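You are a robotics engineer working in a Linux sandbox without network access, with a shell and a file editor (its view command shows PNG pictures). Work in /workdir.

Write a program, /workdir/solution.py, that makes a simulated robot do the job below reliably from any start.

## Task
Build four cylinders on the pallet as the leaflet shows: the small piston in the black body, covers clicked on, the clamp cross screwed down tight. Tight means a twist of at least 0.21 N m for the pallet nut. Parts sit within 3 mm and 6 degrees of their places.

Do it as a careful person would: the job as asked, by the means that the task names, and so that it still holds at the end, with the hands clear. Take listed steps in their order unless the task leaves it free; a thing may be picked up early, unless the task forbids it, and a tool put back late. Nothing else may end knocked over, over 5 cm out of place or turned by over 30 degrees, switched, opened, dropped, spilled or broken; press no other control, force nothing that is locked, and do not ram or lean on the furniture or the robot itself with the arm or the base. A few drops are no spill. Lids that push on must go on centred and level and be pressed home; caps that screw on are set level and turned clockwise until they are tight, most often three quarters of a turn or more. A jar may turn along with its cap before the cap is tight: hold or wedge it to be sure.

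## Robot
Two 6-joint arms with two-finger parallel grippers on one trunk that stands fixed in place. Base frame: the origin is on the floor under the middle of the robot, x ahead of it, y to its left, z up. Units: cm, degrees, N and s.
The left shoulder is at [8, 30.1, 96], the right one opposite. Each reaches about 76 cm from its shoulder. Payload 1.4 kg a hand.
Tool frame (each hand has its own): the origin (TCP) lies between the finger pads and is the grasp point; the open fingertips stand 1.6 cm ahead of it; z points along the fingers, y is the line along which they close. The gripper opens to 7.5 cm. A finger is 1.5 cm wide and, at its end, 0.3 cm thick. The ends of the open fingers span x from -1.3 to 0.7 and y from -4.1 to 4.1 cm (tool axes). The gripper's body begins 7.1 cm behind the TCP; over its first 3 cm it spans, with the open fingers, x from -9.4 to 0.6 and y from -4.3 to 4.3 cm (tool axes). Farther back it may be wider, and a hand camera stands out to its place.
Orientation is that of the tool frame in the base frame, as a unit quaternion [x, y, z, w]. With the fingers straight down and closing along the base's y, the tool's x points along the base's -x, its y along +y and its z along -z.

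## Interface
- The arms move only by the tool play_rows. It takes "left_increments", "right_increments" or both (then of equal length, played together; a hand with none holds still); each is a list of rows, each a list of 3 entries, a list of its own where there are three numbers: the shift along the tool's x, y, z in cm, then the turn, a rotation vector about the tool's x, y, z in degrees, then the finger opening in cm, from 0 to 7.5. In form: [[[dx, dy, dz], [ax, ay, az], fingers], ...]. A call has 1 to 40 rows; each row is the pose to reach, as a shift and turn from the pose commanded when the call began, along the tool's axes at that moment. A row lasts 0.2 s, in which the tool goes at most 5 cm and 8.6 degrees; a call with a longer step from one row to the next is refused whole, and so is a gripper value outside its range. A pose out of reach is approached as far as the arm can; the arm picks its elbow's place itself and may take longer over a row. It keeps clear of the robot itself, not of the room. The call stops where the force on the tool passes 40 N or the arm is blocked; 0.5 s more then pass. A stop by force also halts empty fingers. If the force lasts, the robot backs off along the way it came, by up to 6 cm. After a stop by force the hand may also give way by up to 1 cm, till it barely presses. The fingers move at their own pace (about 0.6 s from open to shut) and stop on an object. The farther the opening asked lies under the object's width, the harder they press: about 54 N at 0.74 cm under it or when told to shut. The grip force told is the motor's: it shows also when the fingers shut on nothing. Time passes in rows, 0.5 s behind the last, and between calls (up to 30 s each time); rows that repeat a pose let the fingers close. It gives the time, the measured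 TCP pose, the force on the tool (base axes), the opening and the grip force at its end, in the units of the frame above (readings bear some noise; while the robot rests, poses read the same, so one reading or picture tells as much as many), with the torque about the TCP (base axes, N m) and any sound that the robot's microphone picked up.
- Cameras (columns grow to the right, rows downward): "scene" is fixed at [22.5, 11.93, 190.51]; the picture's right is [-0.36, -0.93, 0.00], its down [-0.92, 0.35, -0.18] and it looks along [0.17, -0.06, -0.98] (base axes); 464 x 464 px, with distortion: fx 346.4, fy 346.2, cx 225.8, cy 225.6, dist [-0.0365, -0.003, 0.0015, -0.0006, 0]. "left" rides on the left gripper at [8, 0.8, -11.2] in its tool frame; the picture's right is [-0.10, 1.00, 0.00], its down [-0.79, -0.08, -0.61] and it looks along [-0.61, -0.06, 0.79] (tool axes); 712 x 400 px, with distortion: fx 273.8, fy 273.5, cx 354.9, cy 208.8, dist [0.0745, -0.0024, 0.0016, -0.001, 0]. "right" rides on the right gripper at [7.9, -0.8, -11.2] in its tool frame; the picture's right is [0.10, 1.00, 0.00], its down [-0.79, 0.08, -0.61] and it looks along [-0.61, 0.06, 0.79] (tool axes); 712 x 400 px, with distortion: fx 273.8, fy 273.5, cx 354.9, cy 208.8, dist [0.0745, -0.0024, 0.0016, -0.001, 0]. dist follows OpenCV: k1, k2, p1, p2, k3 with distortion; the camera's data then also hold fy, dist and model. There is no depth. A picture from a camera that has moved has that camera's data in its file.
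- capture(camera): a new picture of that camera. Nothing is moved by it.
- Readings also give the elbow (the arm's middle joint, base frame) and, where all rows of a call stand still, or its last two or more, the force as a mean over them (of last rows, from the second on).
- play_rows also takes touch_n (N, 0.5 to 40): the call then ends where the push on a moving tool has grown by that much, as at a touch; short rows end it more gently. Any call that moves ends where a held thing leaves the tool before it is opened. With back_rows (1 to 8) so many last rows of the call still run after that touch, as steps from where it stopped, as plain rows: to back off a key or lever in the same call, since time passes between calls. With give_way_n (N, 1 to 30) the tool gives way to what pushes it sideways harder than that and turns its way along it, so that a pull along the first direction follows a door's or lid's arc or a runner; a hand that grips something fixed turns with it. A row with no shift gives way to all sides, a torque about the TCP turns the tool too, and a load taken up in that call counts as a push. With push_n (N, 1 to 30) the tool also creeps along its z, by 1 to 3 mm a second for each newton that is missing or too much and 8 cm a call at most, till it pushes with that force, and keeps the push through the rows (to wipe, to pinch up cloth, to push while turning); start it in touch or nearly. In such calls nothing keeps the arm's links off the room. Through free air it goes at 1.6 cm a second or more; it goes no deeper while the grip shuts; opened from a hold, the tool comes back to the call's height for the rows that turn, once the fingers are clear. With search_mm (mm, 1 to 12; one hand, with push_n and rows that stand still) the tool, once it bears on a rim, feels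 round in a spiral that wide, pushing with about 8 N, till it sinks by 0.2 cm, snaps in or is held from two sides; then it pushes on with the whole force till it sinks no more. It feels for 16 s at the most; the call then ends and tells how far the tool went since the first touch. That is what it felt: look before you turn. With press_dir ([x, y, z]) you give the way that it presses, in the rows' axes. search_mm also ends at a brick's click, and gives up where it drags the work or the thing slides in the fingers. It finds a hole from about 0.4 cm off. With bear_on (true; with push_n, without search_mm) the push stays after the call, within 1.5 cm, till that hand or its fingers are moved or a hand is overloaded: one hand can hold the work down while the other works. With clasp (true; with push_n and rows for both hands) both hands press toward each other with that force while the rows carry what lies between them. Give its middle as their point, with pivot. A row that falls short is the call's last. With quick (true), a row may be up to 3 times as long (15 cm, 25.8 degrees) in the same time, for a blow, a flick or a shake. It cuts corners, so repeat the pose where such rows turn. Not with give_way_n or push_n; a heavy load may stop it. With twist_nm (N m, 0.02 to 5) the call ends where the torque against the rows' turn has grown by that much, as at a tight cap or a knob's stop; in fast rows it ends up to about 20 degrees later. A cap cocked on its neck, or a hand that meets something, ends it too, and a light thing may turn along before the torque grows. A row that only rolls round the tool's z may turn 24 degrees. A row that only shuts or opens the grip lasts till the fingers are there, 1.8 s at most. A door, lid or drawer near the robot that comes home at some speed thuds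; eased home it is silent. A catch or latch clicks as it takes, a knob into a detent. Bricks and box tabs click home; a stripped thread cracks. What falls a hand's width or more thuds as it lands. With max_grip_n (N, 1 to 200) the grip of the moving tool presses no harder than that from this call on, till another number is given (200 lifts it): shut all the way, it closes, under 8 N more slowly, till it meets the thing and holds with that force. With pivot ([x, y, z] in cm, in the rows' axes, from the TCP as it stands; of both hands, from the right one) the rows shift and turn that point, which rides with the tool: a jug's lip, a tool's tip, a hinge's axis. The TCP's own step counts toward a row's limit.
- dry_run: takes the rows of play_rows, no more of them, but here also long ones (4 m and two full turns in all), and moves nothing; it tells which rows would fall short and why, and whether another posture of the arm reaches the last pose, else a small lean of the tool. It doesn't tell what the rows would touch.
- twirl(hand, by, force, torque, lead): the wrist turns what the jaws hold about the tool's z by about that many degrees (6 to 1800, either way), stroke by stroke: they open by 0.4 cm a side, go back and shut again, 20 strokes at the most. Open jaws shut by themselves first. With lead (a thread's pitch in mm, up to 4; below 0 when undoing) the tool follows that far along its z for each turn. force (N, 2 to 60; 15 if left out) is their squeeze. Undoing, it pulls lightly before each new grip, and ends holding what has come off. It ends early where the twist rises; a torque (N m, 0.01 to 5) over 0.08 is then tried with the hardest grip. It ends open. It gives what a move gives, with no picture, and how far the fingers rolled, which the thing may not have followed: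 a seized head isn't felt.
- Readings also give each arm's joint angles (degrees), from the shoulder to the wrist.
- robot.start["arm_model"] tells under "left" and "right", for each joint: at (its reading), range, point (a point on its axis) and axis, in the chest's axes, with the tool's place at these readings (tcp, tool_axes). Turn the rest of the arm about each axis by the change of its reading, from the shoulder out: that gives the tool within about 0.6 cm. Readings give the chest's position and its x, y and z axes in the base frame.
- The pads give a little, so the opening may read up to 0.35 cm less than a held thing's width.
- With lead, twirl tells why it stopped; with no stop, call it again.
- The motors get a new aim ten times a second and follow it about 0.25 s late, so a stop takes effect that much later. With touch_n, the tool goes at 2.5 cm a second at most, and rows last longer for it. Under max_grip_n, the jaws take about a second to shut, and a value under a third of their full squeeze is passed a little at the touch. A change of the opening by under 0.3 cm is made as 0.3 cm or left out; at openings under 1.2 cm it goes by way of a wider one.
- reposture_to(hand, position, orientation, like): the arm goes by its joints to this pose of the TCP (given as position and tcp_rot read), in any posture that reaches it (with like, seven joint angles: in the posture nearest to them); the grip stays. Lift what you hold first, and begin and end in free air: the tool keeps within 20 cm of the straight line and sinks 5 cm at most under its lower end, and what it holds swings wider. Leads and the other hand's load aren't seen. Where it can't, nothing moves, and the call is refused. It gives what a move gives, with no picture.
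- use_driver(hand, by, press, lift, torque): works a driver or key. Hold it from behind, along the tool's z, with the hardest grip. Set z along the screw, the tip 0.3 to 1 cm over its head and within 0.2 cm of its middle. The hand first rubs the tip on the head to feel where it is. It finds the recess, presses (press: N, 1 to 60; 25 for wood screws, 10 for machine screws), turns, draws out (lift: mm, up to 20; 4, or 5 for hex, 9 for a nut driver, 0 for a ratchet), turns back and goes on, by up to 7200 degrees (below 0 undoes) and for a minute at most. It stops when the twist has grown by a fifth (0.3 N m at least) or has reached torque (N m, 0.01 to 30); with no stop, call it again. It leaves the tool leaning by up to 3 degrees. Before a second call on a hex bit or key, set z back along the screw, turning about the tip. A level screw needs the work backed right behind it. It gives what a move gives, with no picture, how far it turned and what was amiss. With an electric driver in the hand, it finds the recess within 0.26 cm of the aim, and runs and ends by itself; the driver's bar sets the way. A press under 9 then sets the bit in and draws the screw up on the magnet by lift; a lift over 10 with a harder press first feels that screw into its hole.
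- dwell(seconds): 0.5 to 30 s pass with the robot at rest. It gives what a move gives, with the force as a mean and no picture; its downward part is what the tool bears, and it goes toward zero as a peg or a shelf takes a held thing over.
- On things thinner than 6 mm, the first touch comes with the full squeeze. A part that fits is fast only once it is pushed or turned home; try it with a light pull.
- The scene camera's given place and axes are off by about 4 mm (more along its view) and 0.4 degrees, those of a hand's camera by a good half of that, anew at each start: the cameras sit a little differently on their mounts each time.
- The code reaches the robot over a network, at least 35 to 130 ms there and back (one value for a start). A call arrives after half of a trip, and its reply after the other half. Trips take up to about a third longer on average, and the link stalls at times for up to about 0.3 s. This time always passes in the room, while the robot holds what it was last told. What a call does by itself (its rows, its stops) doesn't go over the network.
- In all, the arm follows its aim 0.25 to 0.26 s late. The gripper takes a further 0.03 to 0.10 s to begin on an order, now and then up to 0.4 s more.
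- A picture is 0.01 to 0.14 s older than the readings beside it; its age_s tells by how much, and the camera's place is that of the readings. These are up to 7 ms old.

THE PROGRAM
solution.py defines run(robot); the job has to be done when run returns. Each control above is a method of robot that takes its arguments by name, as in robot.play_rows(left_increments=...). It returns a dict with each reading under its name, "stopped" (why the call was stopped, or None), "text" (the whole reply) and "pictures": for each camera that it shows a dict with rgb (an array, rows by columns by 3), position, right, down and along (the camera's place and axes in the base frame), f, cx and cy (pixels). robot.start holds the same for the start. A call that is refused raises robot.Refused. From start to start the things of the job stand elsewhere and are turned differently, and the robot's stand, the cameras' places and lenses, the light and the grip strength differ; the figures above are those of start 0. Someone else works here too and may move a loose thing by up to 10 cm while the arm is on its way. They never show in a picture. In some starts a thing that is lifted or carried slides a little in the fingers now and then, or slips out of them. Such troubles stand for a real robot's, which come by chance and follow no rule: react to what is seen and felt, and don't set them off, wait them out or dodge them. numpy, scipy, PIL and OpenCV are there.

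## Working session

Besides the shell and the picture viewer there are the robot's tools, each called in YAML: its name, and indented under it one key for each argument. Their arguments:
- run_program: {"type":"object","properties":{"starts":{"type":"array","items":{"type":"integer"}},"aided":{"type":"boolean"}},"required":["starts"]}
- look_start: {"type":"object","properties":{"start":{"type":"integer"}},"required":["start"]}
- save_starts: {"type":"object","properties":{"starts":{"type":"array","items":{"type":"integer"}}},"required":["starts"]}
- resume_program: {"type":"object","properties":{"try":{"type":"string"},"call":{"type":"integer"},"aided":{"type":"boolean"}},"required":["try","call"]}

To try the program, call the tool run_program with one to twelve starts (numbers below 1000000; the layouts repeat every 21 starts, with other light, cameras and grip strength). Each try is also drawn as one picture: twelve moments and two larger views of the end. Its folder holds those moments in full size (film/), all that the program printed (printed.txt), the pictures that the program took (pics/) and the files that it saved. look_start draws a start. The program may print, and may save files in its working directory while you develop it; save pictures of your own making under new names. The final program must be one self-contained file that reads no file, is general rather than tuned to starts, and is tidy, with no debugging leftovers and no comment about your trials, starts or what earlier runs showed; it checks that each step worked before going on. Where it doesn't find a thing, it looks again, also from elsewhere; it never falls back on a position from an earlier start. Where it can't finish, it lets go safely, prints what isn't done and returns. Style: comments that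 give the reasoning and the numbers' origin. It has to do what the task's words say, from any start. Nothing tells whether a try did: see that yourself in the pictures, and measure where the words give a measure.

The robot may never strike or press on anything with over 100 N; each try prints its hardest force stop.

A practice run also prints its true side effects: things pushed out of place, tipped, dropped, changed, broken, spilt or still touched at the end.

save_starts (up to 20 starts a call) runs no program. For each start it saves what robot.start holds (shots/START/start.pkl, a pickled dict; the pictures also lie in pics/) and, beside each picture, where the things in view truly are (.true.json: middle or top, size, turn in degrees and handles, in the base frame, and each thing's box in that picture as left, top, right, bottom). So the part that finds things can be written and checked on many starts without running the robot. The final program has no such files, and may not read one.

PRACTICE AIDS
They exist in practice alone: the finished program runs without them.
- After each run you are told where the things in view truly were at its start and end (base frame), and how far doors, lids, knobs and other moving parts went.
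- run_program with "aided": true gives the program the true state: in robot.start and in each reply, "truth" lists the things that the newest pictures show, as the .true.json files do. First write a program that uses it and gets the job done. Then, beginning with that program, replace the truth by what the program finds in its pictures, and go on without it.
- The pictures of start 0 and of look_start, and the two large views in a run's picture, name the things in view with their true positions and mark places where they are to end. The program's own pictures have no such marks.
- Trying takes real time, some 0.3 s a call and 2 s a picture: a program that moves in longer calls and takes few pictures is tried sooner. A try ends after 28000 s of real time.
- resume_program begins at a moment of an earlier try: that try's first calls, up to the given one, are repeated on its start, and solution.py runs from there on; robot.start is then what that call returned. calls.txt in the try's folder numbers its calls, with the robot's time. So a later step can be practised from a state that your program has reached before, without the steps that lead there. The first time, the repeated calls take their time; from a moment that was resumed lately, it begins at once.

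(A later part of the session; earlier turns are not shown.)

```bash
cd /workdir; cat src/s55_find.py src/s60_world.py src/s65_room.py
```

```text
# ---------------------------------------------------------------- finding parts in a picture


def colour_maps(picture):
    """For each colour name, the pixels that may be of it.  Ratios between the channels hardly change in a shadow."""
    r, g, b = np.moveaxis(cv2.GaussianBlur(picture.rgb, (0, 0), 0.5) + 4, -1, 0)
    warm, yellow, bright = np.log(r / g), np.log(g / b), (r + g + b) / 386
    wood = (abs(warm - 0.205) < 0.1) & (abs(yellow - 0.36) < 0.13) & (bright > 0.45) & (bright < 1.45)
    plain = (abs(warm - 0.03) < 0.17) & (abs(yellow) < 0.24)
    red = (warm > 0.6) & (yellow < 0.2)
    black = (bright < 0.56) & (yellow < 0.33) & (warm > -0.25)
    brass = (yellow > 0.52) & (warm > 0.18) & (warm < 0.7)
    maps = {"wood": wood, "white": plain & (bright > 0.85), "grey": plain & (bright > 0.3),
            "dark grey": (abs(warm + 0.04) < 0.2) & (abs(yellow + 0.06) < 0.25) & (bright > 0.25) & (bright < 1.15),
            "red": red, "orange": (warm > 0.55) & (yellow > 0.1), "blue": (warm < -0.22) & (yellow < -0.25),
            "yellow": (yellow > 0.7) & (warm < 0.5), "black": black, "brass": brass}
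    maps.update({"not " + name: ~pixels for name, pixels in maps.items()})
    maps["not wood"] &= ~brass & (warm > -0.2)
    return maps


class Search:
    """Tries each kind of part at all places of the bench top that one picture shows."""

    def __init__(self, picture, eye, solids):
        self.picture, self.eye, self.to_camera = picture, eye, inv(eye)
        self.maps = colour_maps(picture)
        # How far away the known things and the fingers are, at every third pixel.
        u, v = np.meshgrid(np.arange(1, picture.width + 1, 3), np.arange(1, picture.height + 1, 3))
        self.rays = picture.rays(np.c_[u.ravel(), v.ravel()])
        self.known = np.full(u.shape, 1e4, np.float32)
        self.explain(solids)

    def explain(self, solids):
        depth = cast(solids, self.rays)[0].reshape(self.known.shape).astype(np.float32)
        self.known = np.minimum(self.known, cv2.erode(depth, np.ones((3, 3))))

    def test(self, places, points, colour):
        """For points of a part at each place (x, y, yaw): how many can be seen, and how many of those have the colour."""
        c, s = np.cos(places[:, 2:]), np.sin(places[:, 2:])
        spots = np.stack([places[:, :1] + c * points[:, 0] - s * points[:, 1], places[:, 1:2] + s * points[:, 0] + c * points[:, 1],
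                          TABLE_Z + points[:, 2] + 0 * c], -1)
        spots = carry(self.to_camera, spots)
        pixels = self.picture.project(spots)
        seen = self.picture.inside(pixels, 1) & (spots[..., 2] > 3)
        u, v = np.moveaxis(np.rint(pixels * seen[..., None]).astype(int), -1, 0)
        seen &= self.known[v // 3, u // 3] > spots[..., 2] + 1.5
        return seen.sum(1), (seen & self.maps[colour][v, u]).sum(1)

    def places(self, kind, middle, reach):
        """Likely poses of the kind within reach of middle, the best first, with their scores."""
        gap = np.clip(0.25 * kind.radius, 0.22, 0.5 if kind is CROSS else 0.9)
        x, y = [a.ravel() for a in np.meshgrid(*[np.arange(m - reach, m + reach, gap) for m in middle])]
        # Beyond 50 cm a spring is under 9 pixels wide, and within 18 degrees of level all things hide each other.
        away = np.hypot(x - self.eye[0, 3], y - self.eye[1, 3])
        near = (away < min(50 if kind.radius < 2.1 else 60, 3.1 * (self.eye[2, 3] - TABLE_Z))) & (np.hypot(x - middle[0], y - middle[1]) < reach)
        places = np.c_[x, y, np.arctan2(self.eye[1, 3] - y, self.eye[0, 3] - x)][near]
        colour, points = kind.probes[0]
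        if kind.period:
            hub = np.r_[ring(0.9, 1.0, 4)] if kind is CROSS else ring(4.0, 0.9, 8)
            seen, right = self.test(places, hub, colour)
            places = places[(right >= 0.45 * seen) & (right >= 3)]
            yaws = np.radians(np.arange(0, min(kind.period, 180), 7.5))
            places = np.c_[np.repeat(places[:, :2], len(yaws), 0), np.tile(yaws, len(places))]
        else:
            places = places[self.test(places, points[[0, len(points) // 2]], colour)[1] > 0]
        score = np.ones(len(places))
        for colour, points in kind.probes + [("wood", kind.around)]:
            seen, right = self.test(places, points, colour)
            share = right / np.maximum(seen, 1)
            keep = (share >= (0.75 if colour == "wood" and not kind.period else 0.65)) & (seen >= 0.5 * len(points))
            places, score = places[keep], (score * share * (seen / len(points)) ** 0.2)[keep]
        found = []
        while len(places) and len(found) < kind.count + 2:
            best = places[score.argmax()]
            close = norm(places[:, :2] - best[:2], axis=1) < 1.5 * kind.radius
            # All places that do about as well surround the true one.
            top = close & (score > 0.93 * score.max())
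            found.append((upright(*places[top, :2].mean(0), TABLE_Z, np.degrees(best[2])), score.max()))
            places, score = places[~close], score[~close]
        return found

    def wood_at(self, spots):
        """Which of these places (x, y) show bare wood."""
        return self.test(np.c_[spots, np.zeros(len(spots))], np.zeros((1, 3)), "wood")[1] > 0


# ---------------------------------------------------------------- what is where


class Thing:
    def __init__(self, kind, at, slot):
        self.kind, self.at, self.slot = kind, at, slot
        self.placed, self.sightings, self.misses = False, 0, 0


class Eye:
    """A hand's camera: its mount as given and as found, and the errors of the arm that carries it."""

    def __init__(self, side, given_mount, slot):
        self.errors, self.slot = Errors(side), slot
        self.given_mount = self.mount = given_mount
        self.gain, self.opening = None, 7.5
        # The thing in the fingers, its pose in the tool frame and the covariance of that pose.
        self.load = self.hold = self.hold_doubt = None


class View:
    """What one picture told: per thing its pose, the share of its edges that were found, and how many there were."""

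    def __init__(self, picture, eye):
        self.picture, self.eye = picture, eye
        self.read = picture.read @ inv(eye.given_mount)
        self.poses, self.shares, self.counts = {}, {}, {}

    def camera(self, values=None):
        return self.eye.errors.true(self.read, values) @ self.eye.mount

    def hand(self):
        return hand_solids(inv(self.eye.mount), self.eye.opening)

    def shows(self, thing):
        return self.shares.get(thing, 0) >= least_share(thing.kind) and self.counts[thing] >= 4


def least_share(kind):
    """The share of its edges that a thing shows where it truly is.  Bare metal shows fewer."""
    return 0.45 if kind in (SPRING, BODIES[SILVER], LARGE_PISTON, SMALL_PISTON) else 0.55


class World:
    """A Kalman filter over both arms' errors and the x, y and yaw of all things, fed by the hands' pictures."""

    # What a single picture gets wrong about a thing however many edges it shows: cm and degrees.
    SCATTER = np.array([0.025, 0.025, 0.025, 0.15, 0.15, 0.15])

    def __init__(self):
        self.doubt = np.diag(np.tile(Errors.SPREAD, 2) ** 2)
        self.eyes, self.things = [], []
        # The middles of 1 cm cells over all that the arms reach, and which of them have been seen as bare wood.
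        self.cells = np.stack(np.meshgrid(np.arange(15.0, 90), np.arange(-70.0, 80), indexing="ij"), -1)
        self.bare = np.zeros(self.cells.shape[:2], bool)

    def add_eye(self, side, given_mount):
        self.eyes.append(Eye(side, given_mount, len(self.eyes) * len(Errors.SPREAD)))
        return self.eyes[-1]

    def add(self, kind, at, spread):
        self.things.append(Thing(kind, at, len(self.doubt)))
        self.doubt = np.pad(self.doubt, (0, 3))
        self.put(self.things[-1], at, spread)
        return self.things[-1]

    def put(self, thing, at, spread):
        """The thing now stands upright here, give or take spread (cm)."""
        own = slice(thing.slot, thing.slot + 3)
        self.doubt[own] = self.doubt[:, own] = 0
        yaw_spread = min(np.degrees(spread / thing.kind.radius), 6.0) if thing.kind.period else 0.01
        self.doubt[own, own] = np.diag([spread, spread, yaw_spread]) ** 2
        thing.at, thing.misses = upright(*at[:3, 3], yaw_of(at)), 0

    def standing(self):
        return [t for t in self.things if all(t is not eye.load for eye in self.eyes)]

    def all_of(self, kind):
        return [t for t in self.things if t.kind is kind]

    def open_view(self, eye, data):
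        view = View(Picture(data, eye.gain), eye)
        eye.gain = view.picture.gain
        errors = eye.errors
        q = joints_for(errors.side, view.read)[0]
        kept = errors.fading(q)
        local = np.arange(len(Errors.SPREAD))[Errors.LOCAL] + eye.slot
        errors.values[Errors.LOCAL] *= kept
        errors.posture = q
        self.doubt[local] *= kept
        self.doubt[:, local] *= kept
        self.doubt[local, local] += (1 - kept ** 2) * Errors.SPREAD[Errors.LOCAL] ** 2
        return view

    def in_view(self, view):
        to_camera = inv(view.camera())
        found = []
        for thing in self.standing():
            middle = carry(to_camera @ thing.at, UP * thing.kind.height / 2)
            corners = carry(to_camera @ thing.at, np.r_[ring(thing.kind.radius, 0, 6), [UP * thing.kind.height]])
            if norm(middle) < 55 and (view.picture.inside(view.picture.project(corners), 0) & (corners[:, 2] > 3)).any():
                found.append(thing)
        return found

    def fit(self, view, things, scatter):
        """Fits the things and the load to the view.  Returns the fit, and its unknowns' slopes and covariance."""
        eye, camera = view.eye, view.camera()
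        to_camera, values = inv(camera), eye.errors.values
        slopes = np.zeros((6 + 6 * len(things), len(self.doubt)))
        for k, e in enumerate(np.eye(len(values))):
            slopes[:6, eye.slot + k] = step_of(inv(view.camera(values + 0.01 * e)) @ camera) * 100
        for i, thing in enumerate(things):
            slopes[6 + 6 * i:8 + 6 * i, thing.slot:thing.slot + 2] = thing.at[:2, :2].T
            slopes[11 + 6 * i, thing.slot + 2] = 1
        spread = [[0.01] * 6] + [scatter.get(t, self.SCATTER * (4 if t.kind is SPRING else 1)) for t in things]
        doubt = slopes @ self.doubt @ slopes.T + np.diag(np.concatenate(spread) ** 2)
        solids = [(t.kind.shape, to_camera @ t.at) for t in things]
        # The first search along each edge reaches over two standard deviations of where the things show.
        shifts = [np.sqrt(np.trace(doubt[:3, :3]) + np.trace(doubt[6 + 6 * i:9 + 6 * i, 6 + 6 * i:9 + 6 * i])) / norm(at[:3, 3])
                  for i, (_, at) in enumerate(solids)]
        pixels = 1.2 * view.picture.focal[0] * (max(shifts, default=0) + np.radians(np.sqrt(np.trace(doubt[3:6, 3:6]))))
        reaches = [r for r in (13, 8, 5) if r < 1.6 * pixels] + [4, 2]
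        full = doubt
        if eye.load:
            solids.append((eye.load.kind.shape, inv(eye.mount) @ eye.hold))
            full = block_diag(doubt, eye.hold_doubt)
        room = [(t.kind.shape, to_camera @ t.at) for t in self.in_view(view) if t not in things and not t.misses]
        fit = Fit(view.picture, solids, full, room + [(TABLE, to_camera @ pose(UP * TABLE_Z))], view.hand(), int(bool(eye.load)),
                  reaches, int(min(pixels, 40)) if pixels > 8 else 0)
        return fit, slopes, doubt

    def learn(self, view, scatter=None, only=None):
        """Fits all that the view should show, and takes what fits into the filter."""
        eye, things = view.eye, only or self.in_view(view)
        for _ in range(3):
            if not things and not eye.load:
                for thing in view.shares:
                    thing.misses += not thing.placed
                return
            fit, slopes, doubt = self.fit(view, things, scatter or {})
            for thing, share, count in zip(things + [eye.load], fit.shares, fit.counts):
                view.shares[thing], view.counts[thing] = share, count
            # A thing that doesn't fit has been moved, or is hidden by something unknown; it mustn't pull the rest.
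            wrong = [t for t in things if view.counts[t] >= 4 and not view.shows(t)]
            if not wrong:
                break
            things = [t for t in things if t not in wrong]
        else:
            return
        for thing in view.shares:
            if thing and thing is not eye.load and view.counts[thing] >= 4:
                thing.sightings += view.shows(thing)
                thing.misses = 0 if view.shows(thing) or thing.placed else thing.misses + 1
        size = len(doubt)
        gain = self.doubt @ slopes.T @ inv(doubt)
        self.doubt -= gain @ (doubt - fit.doubt[:size, :size]) @ gain.T
        self.doubt = (self.doubt + self.doubt.T) / 2
        change = gain @ fit.state[:size]
        # The errors act on the camera's pose not quite linearly; a second step makes up for that.
        own = slice(eye.slot, eye.slot + len(Errors.SPREAD))
        camera = view.camera()
        left_over = slopes[:6] @ change - step_of(inv(view.camera(eye.errors.values + change[own])) @ camera)
        change[own] += Errors.SPREAD ** 2 * (slopes[:6, own].T @ np.linalg.solve(slopes[:6, own] * Errors.SPREAD ** 2 @ slopes[:6, own].T, left_over))
        for other in self.eyes:
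            other.errors.values += change[other.slot:other.slot + len(Errors.SPREAD)]
        for thing in self.things:
            dx, dy, yaw = change[thing.slot:thing.slot + 3]
            thing.at = moved(thing.at, (dx, dy, 0)) @ upright(0, 0, 0, yaw)
        camera = view.camera()
        for thing, at in zip(things + [eye.load], fit.poses):
            view.poses[thing] = camera @ at
        view.fit = fit

    def confirm(self, view, kind, at):
        """Fits one part by itself near a pose.  Returns the share of its edges found, their number and its pose."""
        camera = view.camera()
        to_camera = inv(camera)
        room = [(t.kind.shape, to_camera @ t.at) for t in self.in_view(view) if not t.misses] + [(TABLE, to_camera @ pose(UP * TABLE_Z))]
        # While the arm's errors are little known, the bench top's height and slope in the picture are so too.
        own = slice(view.eye.slot, view.eye.slot + 6)
        loose = np.sqrt(np.diag(self.doubt)[own] / Errors.SPREAD[:6] ** 2)[3:5].max()
        doubt = np.diag(np.r_[[0.01] * 6, 0.5, 0.5, 0.05 + 1.5 * loose, [0.2 + 4 * loose] * 2, 5.0 if kind.period else 0.01] ** 2)
        tries = []
        for yaw in (0, 180) if kind.period == 360 else (0,):
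            fit = Fit(view.picture, [(kind.shape, to_camera @ at @ upright(0, 0, 0, yaw))], doubt, room, view.hand(),
                      reaches=(13, 8, 5, 3, 2) if kind.period else (4, 3, 2))
            tries.append((fit.shares[0], fit.counts[0], camera @ fit.poses[0]))
        return max(tries, key=lambda found: found[0])

    def discover(self, view, kinds, middle=(52, 5), reach=62):
        """Adds the parts of these kinds that the view shows and that aren't known yet, and drops those that are gone."""
        camera = view.camera()
        to_camera = inv(camera)
        known = [(t.kind.shape, to_camera @ t.at) for t in self.in_view(view) if not t.misses] + view.hand()
        if view.eye.load:
            known.append((view.eye.load.kind.shape, inv(view.eye.mount) @ view.eye.hold))
        search = Search(view.picture, camera, known)
        for thing in [t for t in self.standing() if t.misses]:
            if search.wood_at(carry(thing.at, ring(0.6 * thing.kind.columns[0, 2], 0, 6))[:, :2]).all():
                self.things.remove(thing)
        new = []
        for kind in kinds:
            for at, score in search.places(kind, middle, reach):
                if score < (0.85 if kind is SPRING else 0.6):
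                    continue
                share, count, at = self.confirm(view, kind, at)
                if share < least_share(kind) + 0.2 or count < (6 if kind is SPRING else 12):
                    continue
                # It is one of the missing ones, if it stands where that stood or there would be too many otherwise.
                lost = sorted((t for t in self.all_of(kind) if t.misses), key=lambda t: norm(t.at[:2, 3] - at[:2, 3]))
                if lost and (norm(lost[0].at[:2, 3] - at[:2, 3]) < 2 * kind.radius or len(self.all_of(kind)) >= kind.count):
                    self.things.remove(lost[0])
                if all(norm(t.at[:2, 3] - at[:2, 3]) > max(t.kind.width, kind.width) / 2 + 0.5 for t in self.standing() if not t.misses):
                    new.append(self.add(kind, pose((*at[:2, 3], TABLE_Z), at[:3, :3]), 2.0 if kind is BASE else 0.4))
                    search.explain([(kind.shape, to_camera @ at)])
        near = norm(self.cells - camera[:2, 3], axis=-1) < 3.1 * (camera[2, 3] - TABLE_Z)
        self.bare[near] |= search.wood_at(self.cells[near])
        return new


# ---------------------------------------------------------------- room for the hand

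# The robot's beam, on which both arms stand: its front face and its top.
BEAM_X, BEAM_TOP = 16.0, 90.0
# The point of the pads that a part's axis runs through; for any tilt that axis leaves the pads by their lowest corner.
PAD = np.array([0.1, 0.0, 0.7])
FINGER_TIP = 1.5


def hand_points(opening, mount):
    """Points on the hand's skin (tool frame), each with the room that it needs under it."""
    points = []
    levels = np.array(FINGER_LEVELS)[::-1]
    for z in np.r_[np.arange(1.4, -2, -0.6), np.arange(-2.6, -7.3, -0.9)]:
        far, inner, outer = [np.interp(z, levels[:, 0], levels[:, k]) for k in (1, 2, 3)]
        for x in np.linspace(FINGER_NEAR, far, int((FINGER_NEAR - far) / 1.1) + 2):
            points += [(x, side * (opening / 2 + y), z, 0.02 + 0.1 * (1.4 - z)) for side in (1, -1) for y in (inner, outer + 0.1)]
    points += [(x, y, -6.2, 0.8) for x in (0.8, -3, -6, -9.4) for y in np.linspace(-4.4, 4.4, 9)]
    points += [(x - 4.4, y, z, 1.0) for z in (-10, -14, -18) for x, y, _ in ring(5.0, 0, 10)]
    camera = mount[:3, 3]
    points += [(*(share * camera + (1 - share) * np.array([0, 0, -11.0])), 1.5) for share in np.linspace(0.1, 0.9, 6)]
    # The camera's housing lies behind its lens.
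    housing = camera - 1.0 * mount[:3, 2]
    points += [(*(housing + 1.8 * unit(np.array(way, float))), 0.7) for way in itertools.product((-1, 0, 1), repeat=3) if any(way)]
    return np.array(points)


def load_points(kind, hold):
    """The same for the underside of a part in the fingers."""
    points = np.concatenate([ring(r, 0, 8) + [x, y, 0] for x, y, r, _ in kind.columns[::1 + len(kind.columns) // 40]])
    if kind is PALLET:
        points = np.r_[points[::4], frame_points(7.9, 6.2, 0)]
    return np.c_[carry(hold, points), np.zeros(len(points))]


def columns_of(thing):
    return np.c_[carry(thing.at, thing.kind.columns * [1, 1, 0, 1] @ np.eye(4)[:, [0, 1, 3]]), thing.kind.columns[:, 2]]


class Room:
    """For each height, the level distance from every place to the nearest thing that rises above it."""

    CELL, CORNER, SIZE = 0.2, np.array([0.0, -75.0]), (480, 780)

    def __init__(self, columns):
        columns = np.array(columns)
        tops = np.ceil(columns[:, 2] * 5 - 0.3) / 5
        self.tops = np.r_[np.unique(tops), BEAM_TOP]
        free = np.ones(self.SIZE, np.uint8)
        free[:int(BEAM_X / self.CELL)] = 0
        self.distance = np.full((len(self.tops) + 1,) + self.SIZE, 30.0, np.float32)
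        for k, top in list(enumerate(self.tops))[::-1]:
            for x, y, _, r in columns[tops == top]:
                middle = np.rint(([x, y] - self.CORNER) / self.CELL * 16).astype(int)[::-1]
                cv2.circle(free, tuple(middle.tolist()), int((r / self.CELL - 0.3) * 16), 0, -1, shift=4)
            self.distance[k] = cv2.distanceTransform(free, cv2.DIST_L2, 5) * self.CELL

    def clearance(self, poses, points, extra=0.0):
        """For each pose, the least level distance of the points to things that come within their room plus extra."""
        spots = np.einsum("...ij,pj->...pi", poses[..., :3, :3], points[:, :3]) + poses[..., None, :3, 3]
        height = spots[..., 2] - points[:, 3] - extra
        i, j = np.moveaxis(np.rint((spots[..., :2] - self.CORNER) / self.CELL).astype(int).clip(0, np.array(self.SIZE) - 1), -1, 0)
        return (self.distance[np.searchsorted(self.tops, height), i, j] * (height > TABLE_Z)).min(-1)
```

```bash
cd /workdir; cat src/s70_arm.py src/s75_plan.py src/s80_job.py
```

```text
# ---------------------------------------------------------------- moving an arm


class Trouble(Exception):
    """A step didn't work out; the text says how."""


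class Dropped(Trouble):
    pass


# The joints' stiffness (N m per radian), from pressing the fingertips on the bench.
STIFFNESS = np.array([80.0, 80.0, 80.0, 10.0, 10.0, 10.0])


def between(a, b, share):
    return pose(a[:3, 3] + share * (b - a)[:3, 3], a[:3, :3] @ turn(share * turn_of(inv(a) @ b)))


def rows_needed(a, b, length, angle=8.2):
    return int(max(1, np.ceil(norm((b - a)[:3, 3]) / length), np.ceil(norm(turn_of(inv(a) @ b)) / angle)))


def line(a, b, length, angle=8.2):
    count = rows_needed(a, b, length, angle)
    return [between(a, b, (k + 1) / count) for k in range(count)]


class Arm:
    """One arm.  Poses are true ones unless they are called readings; the aim is the reading last commanded."""

    def __init__(self, robot, world, name):
        self.robot, self.world, self.name, self.side = robot, world, name, 1 if name == "left" else -1
        self.take(robot.start)
        self.aim, self.opening, self.trim, self.squeeze = self.reading, 7.5, np.zeros(6), 200
        self.eye = world.add_eye(self.side, inv(self.reading) @ Picture(robot.start["pictures"][name]).read)
        self.errors = self.eye.errors

    def take(self, reply):
        def read(what):
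            return np.array(reply[f"{self.name}_{what}"], float)

        self.reading = pose(read("position"), Rotation.from_quat(read("tcp_rot")).as_matrix())
        self.force, self.torque, self.width = read("contact_force"), read("wrist_torque"), float(read("gripper_width"))
        self.text = reply["text"]

    def tool(self):
        return self.errors.true(self.reading)

    def strain(self, poses):
        """For tool poses: the wrist's distance from the shoulder, and how far the joints are from their stops."""
        offsets, front, back = self.errors.parts(joints_for(self.side, self.reading)[0], self.errors.values)
        q, stretch = joints_for(self.side, inv(front) @ poses @ inv(back))
        q = q - offsets
        return stretch, np.minimum(q - [-100, -80, 0, -88, 2, -118], [100, 100, 170, 88, 178, 118] - q).min(-1)

    def reading_for(self, at):
        reading = self.errors.read(at)
        if reading is None:
            raise Trouble(f"the {self.name} arm doesn't reach {at[:3, 3].round()}")
        return reading

    def play(self, readings, opening=None, **options):
        """Commands one reading per row.  Returns why the arm stopped early, or None."""
        self.opening = self.opening if opening is None else float(np.clip(opening, 0, 7.5))
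        for first in range(0, len(readings), 40):
            steps = [step_of(inv(self.aim) @ at) for at in readings[first:first + 40]]
            rows = [[step[:3].tolist(), step[3:].tolist(), self.opening] for step in steps]
            try:
                reply = self.robot.play_rows(**{self.name + "_increments": rows}, **options)
            except self.robot.Refused as refusal:
                raise Trouble(f"a move was refused: {refusal}")
            self.take(reply)
            self.aim, self.eye.opening = readings[first + len(rows) - 1], self.width
            stopped = reply["stopped"] or ("out of reach" in self.text and "out of reach")
            if stopped:
                self.aim, self.trim = self.reading, np.zeros(6)
            if self.eye.load and self.opening == 0 and self.width < self.eye.load.kind.width - 0.6:
                raise Dropped(f"the {self.eye.load.kind.name} left the fingers")
            if stopped:
                return stopped
        return None

    def grip(self, opening, **options):
        self.play([self.aim], opening, **options)

    def trimmed(self, reading):
        return pose(reading[:3, 3] + self.trim[:3], turn(self.trim[3:]) @ reading[:3, :3])

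    def go(self, at, length=1.0, learn=(1, 1, 1), opening=None, **options):
        """A straight, short move.  Friction holds each joint some 0.3 degrees off its command; what that leaves over
        (along the axes in learn) is added to the next commands."""
        reading = self.reading_for(at)
        stopped = self.play(line(self.aim, self.trimmed(reading), length, 6.0), opening, **options)
        if not stopped:
            self.learn(reading, learn)
        return stopped

    def learn(self, reading, axes=(1, 1, 1)):
        left_over = turn_of(reading @ inv(self.reading))
        self.trim[:3] = np.clip(self.trim[:3] + (reading - self.reading)[:3, 3] * axes, -1.2, 1.2)
        self.trim[3:] = np.clip(self.trim[3:] + 0.7 * left_over * (abs(left_over) > 0.3) * all(axes), -2.5, 2.5)

    def settle(self, at, level, height, tries=4, length=0.6):
        """Goes there, and again till the tool is within level of the place and within height of its height."""
        for _ in range(tries):
            miss = (self.tool() - at)[:3, 3]
            if norm(miss[:2]) < level and abs(miss[2]) < height and norm(turn_of(inv(at) @ self.tool())) < 0.8:
                break
            if self.go(at, length):
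                raise Trouble(f"the {self.name} hand met something")

    def pushing(self, reading, force):
        """The command that makes the soft joints press straight down with this force (N) while the tool is held here."""
        q = joints_for(self.side, reading)[0]
        sinking = [(tool_for(self.side, q) - tool_for(self.side, q + 0.1 * e))[2, 3] / 100 / np.radians(0.1) for e in np.eye(6)]
        return tool_for(self.side, q + np.degrees(force * np.array(sinking) / STIFFNESS))

    def within_reach(self, at):
        """The pose, drawn toward the shoulder if need be."""
        while self.strain(at)[0] > 51.1:
            at = moved(at, 0.3 * unit((root_of(self.side) - at[:3, 3]) * [1, 1, 0]))
        return at

    def travel(self, goal, room, opening=None, end_slowly=True):
        """Straight up, across by the joints as low as the things allow, and straight down to the goal."""
        start = self.tool()
        points = hand_points(max(self.width, opening or 0), self.eye.mount)
        if self.eye.load:
            points = np.r_[points, load_points(self.eye.load.kind, self.eye.hold)]
        lowest = max(min(start[2, 3], 88.0), min(goal[2, 3], 88.0))
        for height in np.arange(lowest, 104, 1.0):
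            ends = [self.within_reach(moved(at, UP * max(0, height - at[2, 3]))) for at in (start, goal)]
            q0, q1 = [joints_for(self.side, self.reading_for(at))[0] for at in ends]
            across = np.array([tool_for(self.side, q0 + share * (q1 - q0)) for share in np.linspace(0, 1, 31)])
            true = np.array([self.errors.true(across[0]) @ inv(across[0]), self.errors.true(across[-1]) @ inv(across[-1])])
            path = [between(*true, share) @ at for share, at in zip(np.linspace(0, 1, 31), across)]
            # On the move the tool strays from its command by up to a centimetre.
            if room.clearance(np.array(path), points, 1.2).min() > 1.5:
                break
        else:
            raise Trouble("there is no free way for the hand")
        # Rows are at most 5 cm and 8.6 degrees long; the first and the last are shorter, to start and end gently.
        pace = np.cumsum([0] + [max(norm((b - a)[:3, 3]) / (3.6 if self.eye.load else 4.5), norm(turn_of(inv(a) @ b)) / 7.8)
                                for a, b in zip(across[:-1], across[1:])])
        marks = np.r_[0.4, np.linspace(0.4, pace[-1] - 0.4, int(pace[-1] + 0.2) + 1)[1:], pace[-1]] if pace[-1] > 1 else pace[-1:]
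        last = self.reading_for(goal)
        up = line(self.aim, across[0], 2.0) if ends[0][2, 3] > start[2, 3] + 0.3 else []
        over = [tool_for(self.side, q0 + share * (q1 - q0)) for share in np.interp(marks, pace, np.linspace(0, 1, 31))]
        down = line(across[-1], last, 1.6 if end_slowly else 3.0) if ends[1][2, 3] > goal[2, 3] + 0.05 else []
        stations = [self.aim] + up + over + down
        rows = [at for a, b in zip(stations[:-1], stations[1:]) for at in line(a, b, 4.9, 8.5)]
        self.trim = np.zeros(6)
        stopped = self.play(rows + rows[-1:], opening)
        if stopped:
            raise Trouble(f"the {self.name} hand was stopped on its way: {stopped}")
        self.learn(last)

    def picture(self):
        return self.robot.capture(camera=self.name)["pictures"][self.name]

    def look(self, scatter=None, only=None):
        view = self.world.open_view(self.eye, self.picture())
        self.world.learn(view, scatter, only)
        return view


# ---------------------------------------------------------------- planning the grips
# Straight down, the arms reach only 49 cm, so most grips are tilted.  A part stays upright only if it is put down
# with the tilt that it was taken with.  Where no tilt suits both ends, it is put down in between and taken anew.

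TILTS = np.arange(0.0, 61, 5)
YAWS = np.arange(-180.0, 180, 5)
GRIP_AXES = np.array([[orient(yaw, tilt) for yaw in YAWS] for tilt in TILTS])
# One more putting down and taking up costs as much as a grip with no room to spare.
HOP_COST = 6.0


def grip_pose(kind, place, axes):
    """The tool's poses, for the given axes, that hold a part standing at place."""
    out = np.zeros(axes.shape[:-2] + (4, 4))
    out[..., :3, :3], out[..., 3, 3] = axes, 1
    out[..., :2, 3] = place[:2] - (axes @ PAD)[..., :2]
    out[..., 2, 3] = place[2] + kind.finger_height - (axes @ [FINGER_NEAR, 0, FINGER_TIP])[..., 2]
    return out


class Hop:
    """One carrying of a part: the arm, the tool's axes where it takes and where it leaves it, and its pose there."""

    def __init__(self, cost, arm, take, leave, goal, last):
        self.cost, self.arm, self.take, self.leave, self.goal, self.last = cost, arm, take, leave, goal, last


def grip_costs(arm, kind, place, room, opening, rise):
    """What each tilt and yaw costs at one place, from which the hand also has to rise; infinite where it can't be."""
    poses = grip_pose(kind, place, GRIP_AXES)
    stretch, spare = arm.strain(poses)
    above = arm.strain(poses + pose(UP * rise) - np.eye(4))[0]
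    can = (stretch < 50.7) & (above < 51.2) & (spare > 5)
    gap = np.zeros(can.shape)
    gap[can] = room.clearance(poses[can], hand_points(opening, arm.eye.mount))
    out = place - root_of(arm.side)
    askew = wrap(YAWS - np.degrees(np.arctan2(out[1], out[0])))
    cost = (((TILTS[:, None] - 22) / 25) ** 2 + (askew / 70) ** 2 + (np.maximum(stretch - 48, 0) / 2) ** 2
            + (np.maximum(1.5 - gap, 0) / 0.5) ** 2 + (np.maximum(15 - spare, 0) / 10) ** 2)
    return np.where(can & (gap > 0.3), cost, np.inf)


def join(take, leave):
    """For each turn of the part (in steps of YAWS from 0): the cost of the best pair of grips, its tilt and first yaw."""
    count = len(YAWS)
    later = (np.arange(count)[:, None] + np.arange(count)) % count
    both = (take[:, None, :] + leave[:, later]).transpose(1, 0, 2).reshape(count, -1)
    return both.min(1), *np.unravel_index(both.argmin(1), take.shape)


class Planner:
    def __init__(self, world, arms):
        self.world, self.arms = world, arms

    def room(self, without=(), axis=None):
        """The room between the standing things.  What stands on the given axis belongs between the fingers."""
        columns = np.concatenate([columns_of(t) for t in self.world.standing() if t not in without])
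        return Room(columns if axis is None else columns[norm(columns[:, :2] - axis[:2], axis=1) > 0.4])

    def spots(self, thing, room):
        """A few free places on the bench near the arms, each with the turns (as in join) at which the thing fits."""
        world, kind = self.world, thing.kind
        # What the thing covers now is bench too.
        covered = [norm(world.cells - c[:2], axis=-1) < c[3] + 2.0 for c in columns_of(thing)]
        bare = cv2.morphologyEx((world.bare | np.any(covered, 0)).astype(np.uint8), cv2.MORPH_CLOSE, np.ones((3, 3)))
        inside = cv2.distanceTransform(np.pad(bare, 1), cv2.DIST_L2, 5)[1:-1, 1:-1]
        places = world.cells[inside > (6.5 if kind is PALLET else kind.radius + 1.5)]
        points = load_points(kind, np.eye(4)) + [0, 0, 0.05, 0]
        yaws = yaw_of(thing.at) + YAWS + 180 if kind.period else np.zeros(1)
        # The nearer the middle between the arms, the more grips there are; the pallet mostly needs room to turn.
        liked = np.array([44.0, 30.0] if kind is PALLET else [38.0, np.clip(thing.at[1, 3], -8, 8)])
        places = places[np.argsort(norm(places - liked, axis=1))]
        found = []
        while len(places) and len(found) < 6:
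            poses = np.array([upright(*places[0], TABLE_Z, yaw) for yaw in yaws])
            cells = np.rint(np.array([carry(at, points[:, :3])[:, :2] for at in poses]) - world.cells[0, 0]).astype(int)
            cells = cells.clip(0, np.array(bare.shape) - 1)
            fits = (room.clearance(poses, points) > (1.0 if kind.period else 2.2)) & bare[cells[..., 0], cells[..., 1]].all(1)
            if fits.any():
                found.append((poses[0, :3, 3], np.broadcast_to(fits, YAWS.shape)))
            places = places[norm(places - places[0], axis=1) > (5.0 if fits.any() else 1.5)]
        return found

    def plan(self, thing, goal, rise, relay=True):
        """The first hop of the cheapest way to bring the thing to its goal pose, or None."""
        kind, count = thing.kind, len(YAWS)
        turns = np.arange(count) * 360.0 / count
        needed = yaw_of(goal) - yaw_of(thing.at)
        right_turn = abs(wrap(turns - needed, kind.period)) <= 180 / count if kind.period else np.ones(count, bool)
        here, there = self.room(axis=thing.at[:3, 3]), self.room([thing], goal[:3, 3])
        takes = {arm: grip_costs(arm, kind, thing.at[:3, 3], here, kind.width + TAKE_GAP, 4.5) for arm in self.arms}
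        leaves = {arm: grip_costs(arm, kind, goal[:3, 3], there, kind.width + LEAVE_GAP, rise) for arm in self.arms}

        def first_hop(leave, rest, place, last):
            hops = []
            for arm in self.arms:
                cost, tilt, yaw = join(takes[arm], leave[arm])
                k = (cost + rest).argmin()
                turned = turns[k] + (wrap(needed - turns[k], kind.period) if last and kind.period else 0)
                hops.append(Hop((cost + rest)[k], arm, GRIP_AXES[tilt[k], yaw[k]], turn(UP * turned) @ GRIP_AXES[tilt[k], yaw[k]],
                                upright(*place, yaw_of(thing.at) + turned), last))
            return hops

        hops = first_hop(leaves, np.where(right_turn, 0, np.inf), goal[:3, 3], True)
        if relay and min(hop.cost for hop in hops) > HOP_COST + 2:
            room = self.room([thing])
            spots = self.spots(thing, room)
            grips = [{arm: grip_costs(arm, kind, place, room, kind.width + TAKE_GAP, 4.5) for arm in self.arms} for place, _ in spots]
            later = (np.arange(count)[:, None] + np.arange(count)) % count

            def onward(a, b, rest):
                """The cost from each turn at a, by one hop to b, where rest is the cost from each turn on."""
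                return (np.min([join(a[arm], b[arm])[0] for arm in self.arms], 0) + rest[later]).min(1)

            rests = [np.where(fits, HOP_COST + onward(a, leaves, np.where(right_turn, 0, np.inf)), np.inf) for a, (_, fits) in zip(grips, spots)]
            for _ in range(2 if kind.period else 1):
                rests = [np.where(fits, np.min([rest] + [HOP_COST + onward(a, b, r) for b, r in zip(grips, rests)], 0), np.inf)
                         for a, (_, fits), rest in zip(grips, spots, rests)]
            for (place, _), grip, rest in zip(spots, grips, rests):
                hops += first_hop(grip, rest, place, False)
        best = min(hops, key=lambda hop: hop.cost)
        return best if np.isfinite(best.cost) else None


# How much wider than a part the fingers stand when they come down on it, and when they let it go.
TAKE_GAP, LEAVE_GAP = 1.8, 1.0


# ---------------------------------------------------------------- the job


def note(*words):
    pass


class Seat:
    """Where a part belongs: over a point of another thing.  Heights are those of its underside in that thing's frame:
    at home, and where it first meets something on the way down."""

    def __init__(self, kind, parent, spot, home, entry):
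        self.kind, self.parent, self.spot, self.home, self.entry = kind, parent, spot, home, entry

    def at(self, height=None):
        return self.parent.at @ pose((*self.spot, self.home if height is None else height))


class Job:
    # Where each hand looks from: the bearing (outward) and distance from its arm's root, the height, the yaw off that
    # bearing and the tilt.  The first views show the base plate, and the postures differ enough to tell the errors.
    OUTLOOKS = ((-25, 47, 92, -25, 15), (-38, 41, 95, 0, 5), (-48, 32, 95, 25, -8), (-12, 27, 95, 0, -12),
                (22, 33, 95, 10, 0), (3, 45, 95, 0, 12))
    PARK = (25, 30, 97, 0, 0)

    def __init__(self, robot):
        self.world = World()
        self.arms = [Arm(robot, self.world, name) for name in ("left", "right")]
        self.planner = Planner(self.world, self.arms)
        self.parked = set()

    @staticmethod
    def outlook(arm, bearing, distance, height, yaw, tilt):
        place = root_of(arm.side) * [1, 1, 0] + turn(UP * arm.side * bearing)[:, 0] * distance + UP * height
        return pose(place, orient(arm.side * (bearing + yaw), tilt))

    def park(self, arm):
        if arm not in self.parked:
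            arm.travel(self.outlook(arm, *self.PARK), self.planner.room())
            self.parked.add(arm)

    def travel(self, arm, goal, opening=None):
        """Only one arm works at a time; the other waits at its own side."""
        self.park(self.arms[arm is self.arms[0]])
        self.parked.discard(arm)
        arm.travel(goal, self.planner.room(), opening)

    def survey(self):
        """Finds each camera's place on its hand, the base plate, the arms' errors and the parts."""
        world = self.world
        for arm in self.arms:
            pictures = []
            for outlook in self.OUTLOOKS:
                rows = line(arm.aim, self.outlook(arm, *outlook), 4.6)
                arm.play(rows + rows[-1:])
                pictures.append(arm.picture())
            arm.play(line(arm.aim, self.outlook(arm, *self.PARK), 4.6))
            self.parked.add(arm)
            arm.eye.mount, share = fit_mount([Picture(data) for data in pictures], arm.eye.given_mount, arm.width)
            note("mount", step_of(arm.eye.given_mount @ inv(arm.eye.mount)), share)
            for data in pictures:
                view = world.open_view(arm.eye, data)
                if not world.all_of(BASE):
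                    world.discover(view, [BASE])
                if world.all_of(BASE):
                    world.all_of(BASE)[0].placed = True
                    world.learn(view)
                    new = world.discover(view, KINDS[1:])
                    note("new", [(t.kind.name, t.at[:2, 3]) for t in new])
        note("errors", [arm.errors.values[:21] for arm in self.arms])
        note("counts", [(k.name, len(world.all_of(k))) for k in KINDS if len(world.all_of(k)) != k.count])


def run(robot):
    Job(robot).survey()
```

```bash
cd /workdir; cat dev_tail.py; cat tmp/x1.py; cat dev.py; ls runs
```

```text
# ================================================================ development harness (not part of the final program)
import pickle as _pickle, time as _time, traceback as _tb, os as _os, sys as _sys
np.set_printoptions(suppress=True, linewidth=200, precision=2)
cv2.setNumThreads(1)
class _Rec:
    def __init__(s, robot):
        s.r, s.start, s.Refused, s.n, s.t = robot, robot.start, robot.Refused, 0, 0.0
        s.f = open('rec.pkl', 'wb'); s.put('start', {}, robot.start)
    def put(s, name, kw, rep):
        out = dict(rep)
        out['pictures'] = {c: {**p, 'rgb': cv2.imencode('.png', p['rgb'], [cv2.IMWRITE_PNG_COMPRESSION, 1])[1]} for c, p in rep.get('pictures', {}).items()}
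        _pickle.dump((name, kw, out), s.f); s.f.flush()
    def __getattr__(s, name):
        def call(**kw):
            s.n += 1
            try: rep = getattr(s.r, name)(**kw)
            except s.Refused as e:
                s.put(name, kw, {'refused': str(e)}); raise
            s.t = rep.get('t', s.t); s.put(name, kw, rep); return rep
        return call
_R = [None]; _LOG = [None]
def note(*a):
    print('[%d %.0f]' % (_R[0].n, _R[0].t), *a, file=_LOG[0] or _sys.stdout, flush=True)
_play = Arm.play
def _p(self, readings, opening=None, **o):
    try: r = _play(self, readings, opening, **o); return r
    finally:
        extra = [l for l in self.text.split('\n') if not l.startswith(('left_', 'right_', 't:', 'chest', 'left joints', 'right joints'))]
        note('   ', self.name[0], len(readings), 'rows', (self.tool()[:3, 3]), 'lag', (self.aim - self.reading)[:3, 3], 'F', self.force, 'T', self.torque, 'w', self.width, o or '', extra or '')
Arm.play = _p
_learn = World.learn
def _l(self, view, scatter=None, only=None):
    before = view.camera() @ inv(view.eye.mount); _learn(self, view, scatter, only); after = view.camera() @ inv(view.eye.mount)
    note('    look', 'shift', (after - before)[:3, 3], turn_of(after @ inv(before)), ' '.join('%s%s:%.2f/%d' % ('*' if t is view.eye.load else '', t.kind.name.replace(' ', '')[:6], view.shares[t], view.counts[t]) for t in view.shares if t and view.counts[t] >= 3))
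    im = (255 * (view.picture.raw / 255.) ** 0.75).astype(np.uint8); f = getattr(view, 'fit', None)
    im = cv2.resize(im, None, fx=2, fy=2, interpolation=cv2.INTER_CUBIC)
    if f is not None and f.edges is not None:
        e = f.edges; st = np.array(f.poses)[e.owner]; X = np.einsum('kij,kj->ki', st[:, :3, :3], e.own) + st[:, :3, 3]
        for uv, ok in zip(view.picture.project(X), f.found):
            cv2.circle(im, tuple(np.rint(((uv + 0.5) * 2 - 0.5) * 8).astype(int).tolist()), 6, (0, 255, 0) if ok else (255, 0, 255), -1, cv2.LINE_AA, 3)
    _os.makedirs('look', exist_ok=True); cv2.imwrite('look/%04d.jpg' % _R[0].n, im[::-1, ::-1, ::-1], [cv2.IMWRITE_JPEG_QUALITY, 85])
World.learn = _l
_run = run
def run(robot):
    _R[0] = robot if hasattr(robot, 'replay') else _Rec(robot)
    _LOG[0] = open('log.txt', 'w'); t0 = _time.time()
    try: _run(_R[0])
    except Exception: note(_tb.format_exc()); print(_tb.format_exc()[-600:])
    print('real %.0f cpu %.0f' % (_time.time() - t0, _time.process_time()))
def run(robot):
    job=Job(robot); job.survey(); W=job.world; L,R=job.arms
    T=robot.start['truth']
    print([(k.name, len(W.all_of(k))) for k in KINDS if len(W.all_of(k)) != k.count])
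    _pickle.dump([(t.kind.name,t.at,t.misses,t.sightings) for t in W.things],open('things.pkl','wb'))
    _pickle.dump(W.bare,open('bare.pkl','wb'))
    base=W.all_of(BASE)[0]
    # finger tip depth on the base plate
    for arm,tilt in ((L,30),(R,40)):
        p=base.at[:3,3]+[-4.5,3*arm.side,0]; d=p-root_of(arm.side); ax=orient(np.degrees(np.arctan2(d[1],d[0])),tilt)
        job.travel(arm,pose(p+[0,0,9],ax),0); arm.look(); arm.go(pose(p+[0,0,4],ax),1.5); arm.look()
        arm.go(pose(p+[0,0,3.2],ax)); 
        for h in (2.9,2.7,2.5,2.3,2.0,1.7):
            arm.go(pose(p+[0,0,h],ax),learn=(1,1,0))
        t=arm.tool(); print('tip',arm.name,tilt,'tcp over plate %.2f'%(t[2,3]-75),'tip z if corner x=.72: %.2f'%((t[2,3]-75+.72*t[2,0])/-t[2,2]),arm.force)
        arm.look(); t=arm.tool(); print('   after look %.2f'%((t[2,3]-75+.72*t[2,0])/-t[2,2]))
        arm.go(pose(p+[0,0,10],ax),2)
    job.park(R)
    if _os.getcwd().endswith('start17'):
        # the hand from outside
        L.travel(pose((40,14,90),orient(0,20)),job.planner.room(),4.0)
        for p,yaw,tilt in (((32,-8,96),90,45),((40,-8,96),105,45)):
            R.play(line(R.aim,pose(p,orient(yaw,tilt)),4.5)); R.picture()
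        R.play(line(R.aim,job.outlook(R,*job.PARK),4.5))
        # the beam
        for x in (30,27,24,21,18):
          for tilt in (0,30):
            for y,yaw in ((30,0),(5,-50)):
              to=pose((x,y,76.5),orient(yaw,tilt)); s0=step_of(inv(L.aim)@moved(to,[10,0,0])); s=step_of(inv(L.aim)@to)
              r=robot.dry_run(left_increments=[[s0[:3].tolist(),s0[3:].tolist(),4.],[s[:3].tolist(),s[3:].tolist(),4.]]); note(x,y,tilt,'cam',carry(to,L.eye.mount[:3,3]),r['text'][:300])
import json,glob,pickle,cv2
import numpy as np
from scipy.spatial.transform import Rotation as Rot
def load(i): return pickle.load(open(f'/workdir/shots/{i}/start.pkl','rb'))
def truth(i): return json.load(open(f'/workdir/shots/{i}/pics/000_scene.true.json'))['things']
def KD(p): return np.array([[p['f'],0,p['cx']],[0,p['fy'],p['cy']],[0,0,1.]]),np.array(p['dist'],float)
def camR(p): return np.array([p['right'],p['down'],p['along']],float).T
def proj(p,X):
    K,D=KD(p); Xc=(np.atleast_2d(X)-np.array(p['position']))@camR(p)
    return cv2.projectPoints(Xc.astype(float),np.zeros(3),np.zeros(3),K,D)[0][:,0]
def ray(p,uv):
    K,D=KD(p); n=cv2.undistortPoints(np.array(uv,float).reshape(-1,1,2),K,D)[:,0]
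    return np.c_[n,np.ones(len(n))]@camR(p).T
def onz(p,uv,z):
    d=ray(p,uv); o=np.array(p['position']); return o+d*((z-o[2])/d[:,2])[:,None]
def topview(p,z=74,x0=15,x1=100,y0=-60,y1=75,s=6):
    xs=np.arange(x1,x0,-1/s); ys=np.arange(y1,y0,-1/s)
    X,Y=np.meshgrid(xs,ys,indexing='ij')
    uv=proj(p,np.c_[X.ravel(),Y.ravel(),np.full(X.size,z)]).reshape(*X.shape,2).astype(np.float32)
    return cv2.remap(p['rgb'],uv[...,0],uv[...,1],cv2.INTER_CUBIC)
def pics(run):
    L=pickle.load(open(glob.glob(f'/workdir/runs/{run:03d}_*')[0]+'/log.pkl','rb'))
    return {e[1]:e[3] for e in L if e[0]=='pic'},L
def montage(ims,cols=2,name='/workdir/tmp/a.png',labels=None,flip=True,scale=1):
    ims=[np.ascontiguousarray(i[::-1,::-1] if flip else i) for i in ims]
    if scale!=1: ims=[cv2.resize(i,None,fx=scale,fy=scale,interpolation=cv2.INTER_CUBIC) for i in ims]
    H=max(i.shape[0] for i in ims); W=max(i.shape[1] for i in ims)
    ims=[np.pad(i,((0,H-i.shape[0]),(0,W-i.shape[1]),(0,0))) for i in ims]
    if labels:
        for i,l in zip(ims,labels): cv2.putText(i,str(l),(4,16),0,0.55,(255,255,0),1,cv2.LINE_AA)
    while len(ims)%cols: ims.append(np.zeros_like(ims[0]))
    cv2.imwrite(name,np.vstack([np.hstack(ims[i:i+cols]) for i in range(0,len(ims),cols)])[:,:,::-1])
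def circ(c,r,n=48):
    a=np.linspace(0,2*np.pi,n,endpoint=False); return np.array(c)+np.c_[r*np.cos(a),r*np.sin(a),0*a]
def overlay(p,T):
    im=p['rgb'].copy()
    for t in T:
        c=t['centre']; 
        if ((np.array(c)-p['position'])@p['along'])<3: continue
        if t['name'] in('cylinder pallet','clamp cross'):
            a=np.radians(t['yaw']);R=np.array([[np.cos(a),-np.sin(a)],[np.sin(a),np.cos(a)]])
            X=np.c_[np.array([[1,1],[1,-1],[-1,-1],[-1,1]])*np.array(t['size'][:2])/2@R.T+c[:2],np.full(4,74.)]
            cv2.polylines(im,[(proj(p,X)*16).astype(np.int32)],True,(0,255,0),1,cv2.LINE_AA,4)
        else:
            for z in t['foot_top_z']:
                uv=proj(p,circ([c[0],c[1],z],t['size'][0]/2))
                if abs(uv).max()<2000: cv2.polylines(im,[(uv*16).astype(np.int32)],True,(0,255,0),1,cv2.LINE_AA,4)
    return im
def src(ns=None,upto=99):
    ns={} if ns is None else ns
    for f in sorted(glob.glob('/workdir/src/s*.py')):
        if int(f.split('/')[-1][1:3])<=upto: exec(compile(open(f).read(),f,'exec'),ns)
    return ns
def drawfit(fit,im=None,s=1,pic=None):
    e=fit.edges; pic=pic or e.picture
    im=(255*(pic.raw/255.)**0.75).astype(np.uint8) if im is None else im
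    if s!=1 and im.shape[0]==pic.raw.shape[0]: im=cv2.resize(im,None,fx=s,fy=s,interpolation=cv2.INTER_CUBIC)
    if e is None: return im
    st=np.array(fit.poses)[e.owner]; X=np.einsum('kij,kj->ki',st[:,:3,:3],e.own)+st[:,:3,3]
    for uv,f,c in zip(pic.project(X),fit.found,e.change):
        col=((0,255,0) if c else (0,255,255)) if f else ((255,0,255) if c else (255,255,255))
        cv2.circle(im,tuple(np.rint(((uv+0.5)*s-0.5)*8).astype(int)),int(max(4,2.5*s)),col,-1,cv2.LINE_AA,3)
    return im
def pics2(run,start):
    L=pickle.load(open(f'/workdir/runs/{run:03d}_start{start}/log.pkl','rb'))
    return {e[1]:e[3] for e in L if e[0]=='pic'},L
class Replay:
    replay=True
    class Refused(Exception): pass
    class End(BaseException): pass
    def __init__(s,folder,upto=10**9):
        s.f=open(folder+'/rec.pkl','rb'); s.n=0; s.t=0; s.upto=upto; s.start=s.next()[2]
    def next(s):
        try: name,kw,rep=pickle.load(s.f)
        except EOFError: raise s.End()
        for p in rep.get('pictures',{}).values(): p['rgb']=cv2.imdecode(p['rgb'],1)
        return name,kw,rep
    def __getattr__(s,name):
        def call(**kw):
            s.n+=1
            if s.n>s.upto: raise s.End()
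            n,k,rep=s.next()
            if n!=name: print('replay diverges at',s.n,name,n); raise s.End()
            if 'refused' in rep: raise s.Refused(rep['refused'])
            s.t=rep.get('t',s.t); return rep
        return call
def records(folder):
    r=Replay(folder); out=[('start',{},r.start)]
    try:
        while 1: out.append(r.next())
    except r.End: return out
def looks(folder,ns,cols=2,crop=None,scale=.5,name='/workdir/tmp/a.png'):
    ims=[cv2.imread('%s/look/%04d.jpg'%(folder,n))[:,:,::-1] for n in ns]
    if crop: ims=[i[crop[0]:crop[1],crop[2]:crop[3]] for i in ims]
    montage([cv2.resize(i,None,fx=scale,fy=scale,interpolation=cv2.INTER_AREA if scale<1 else cv2.INTER_CUBIC) for i in ims],cols,name,ns,flip=False)
002_start11
004_start17
005_start17
006_start0
006_start3
006_start5
006_start9
007_start1
007_start2
007_start4
007_start6
```

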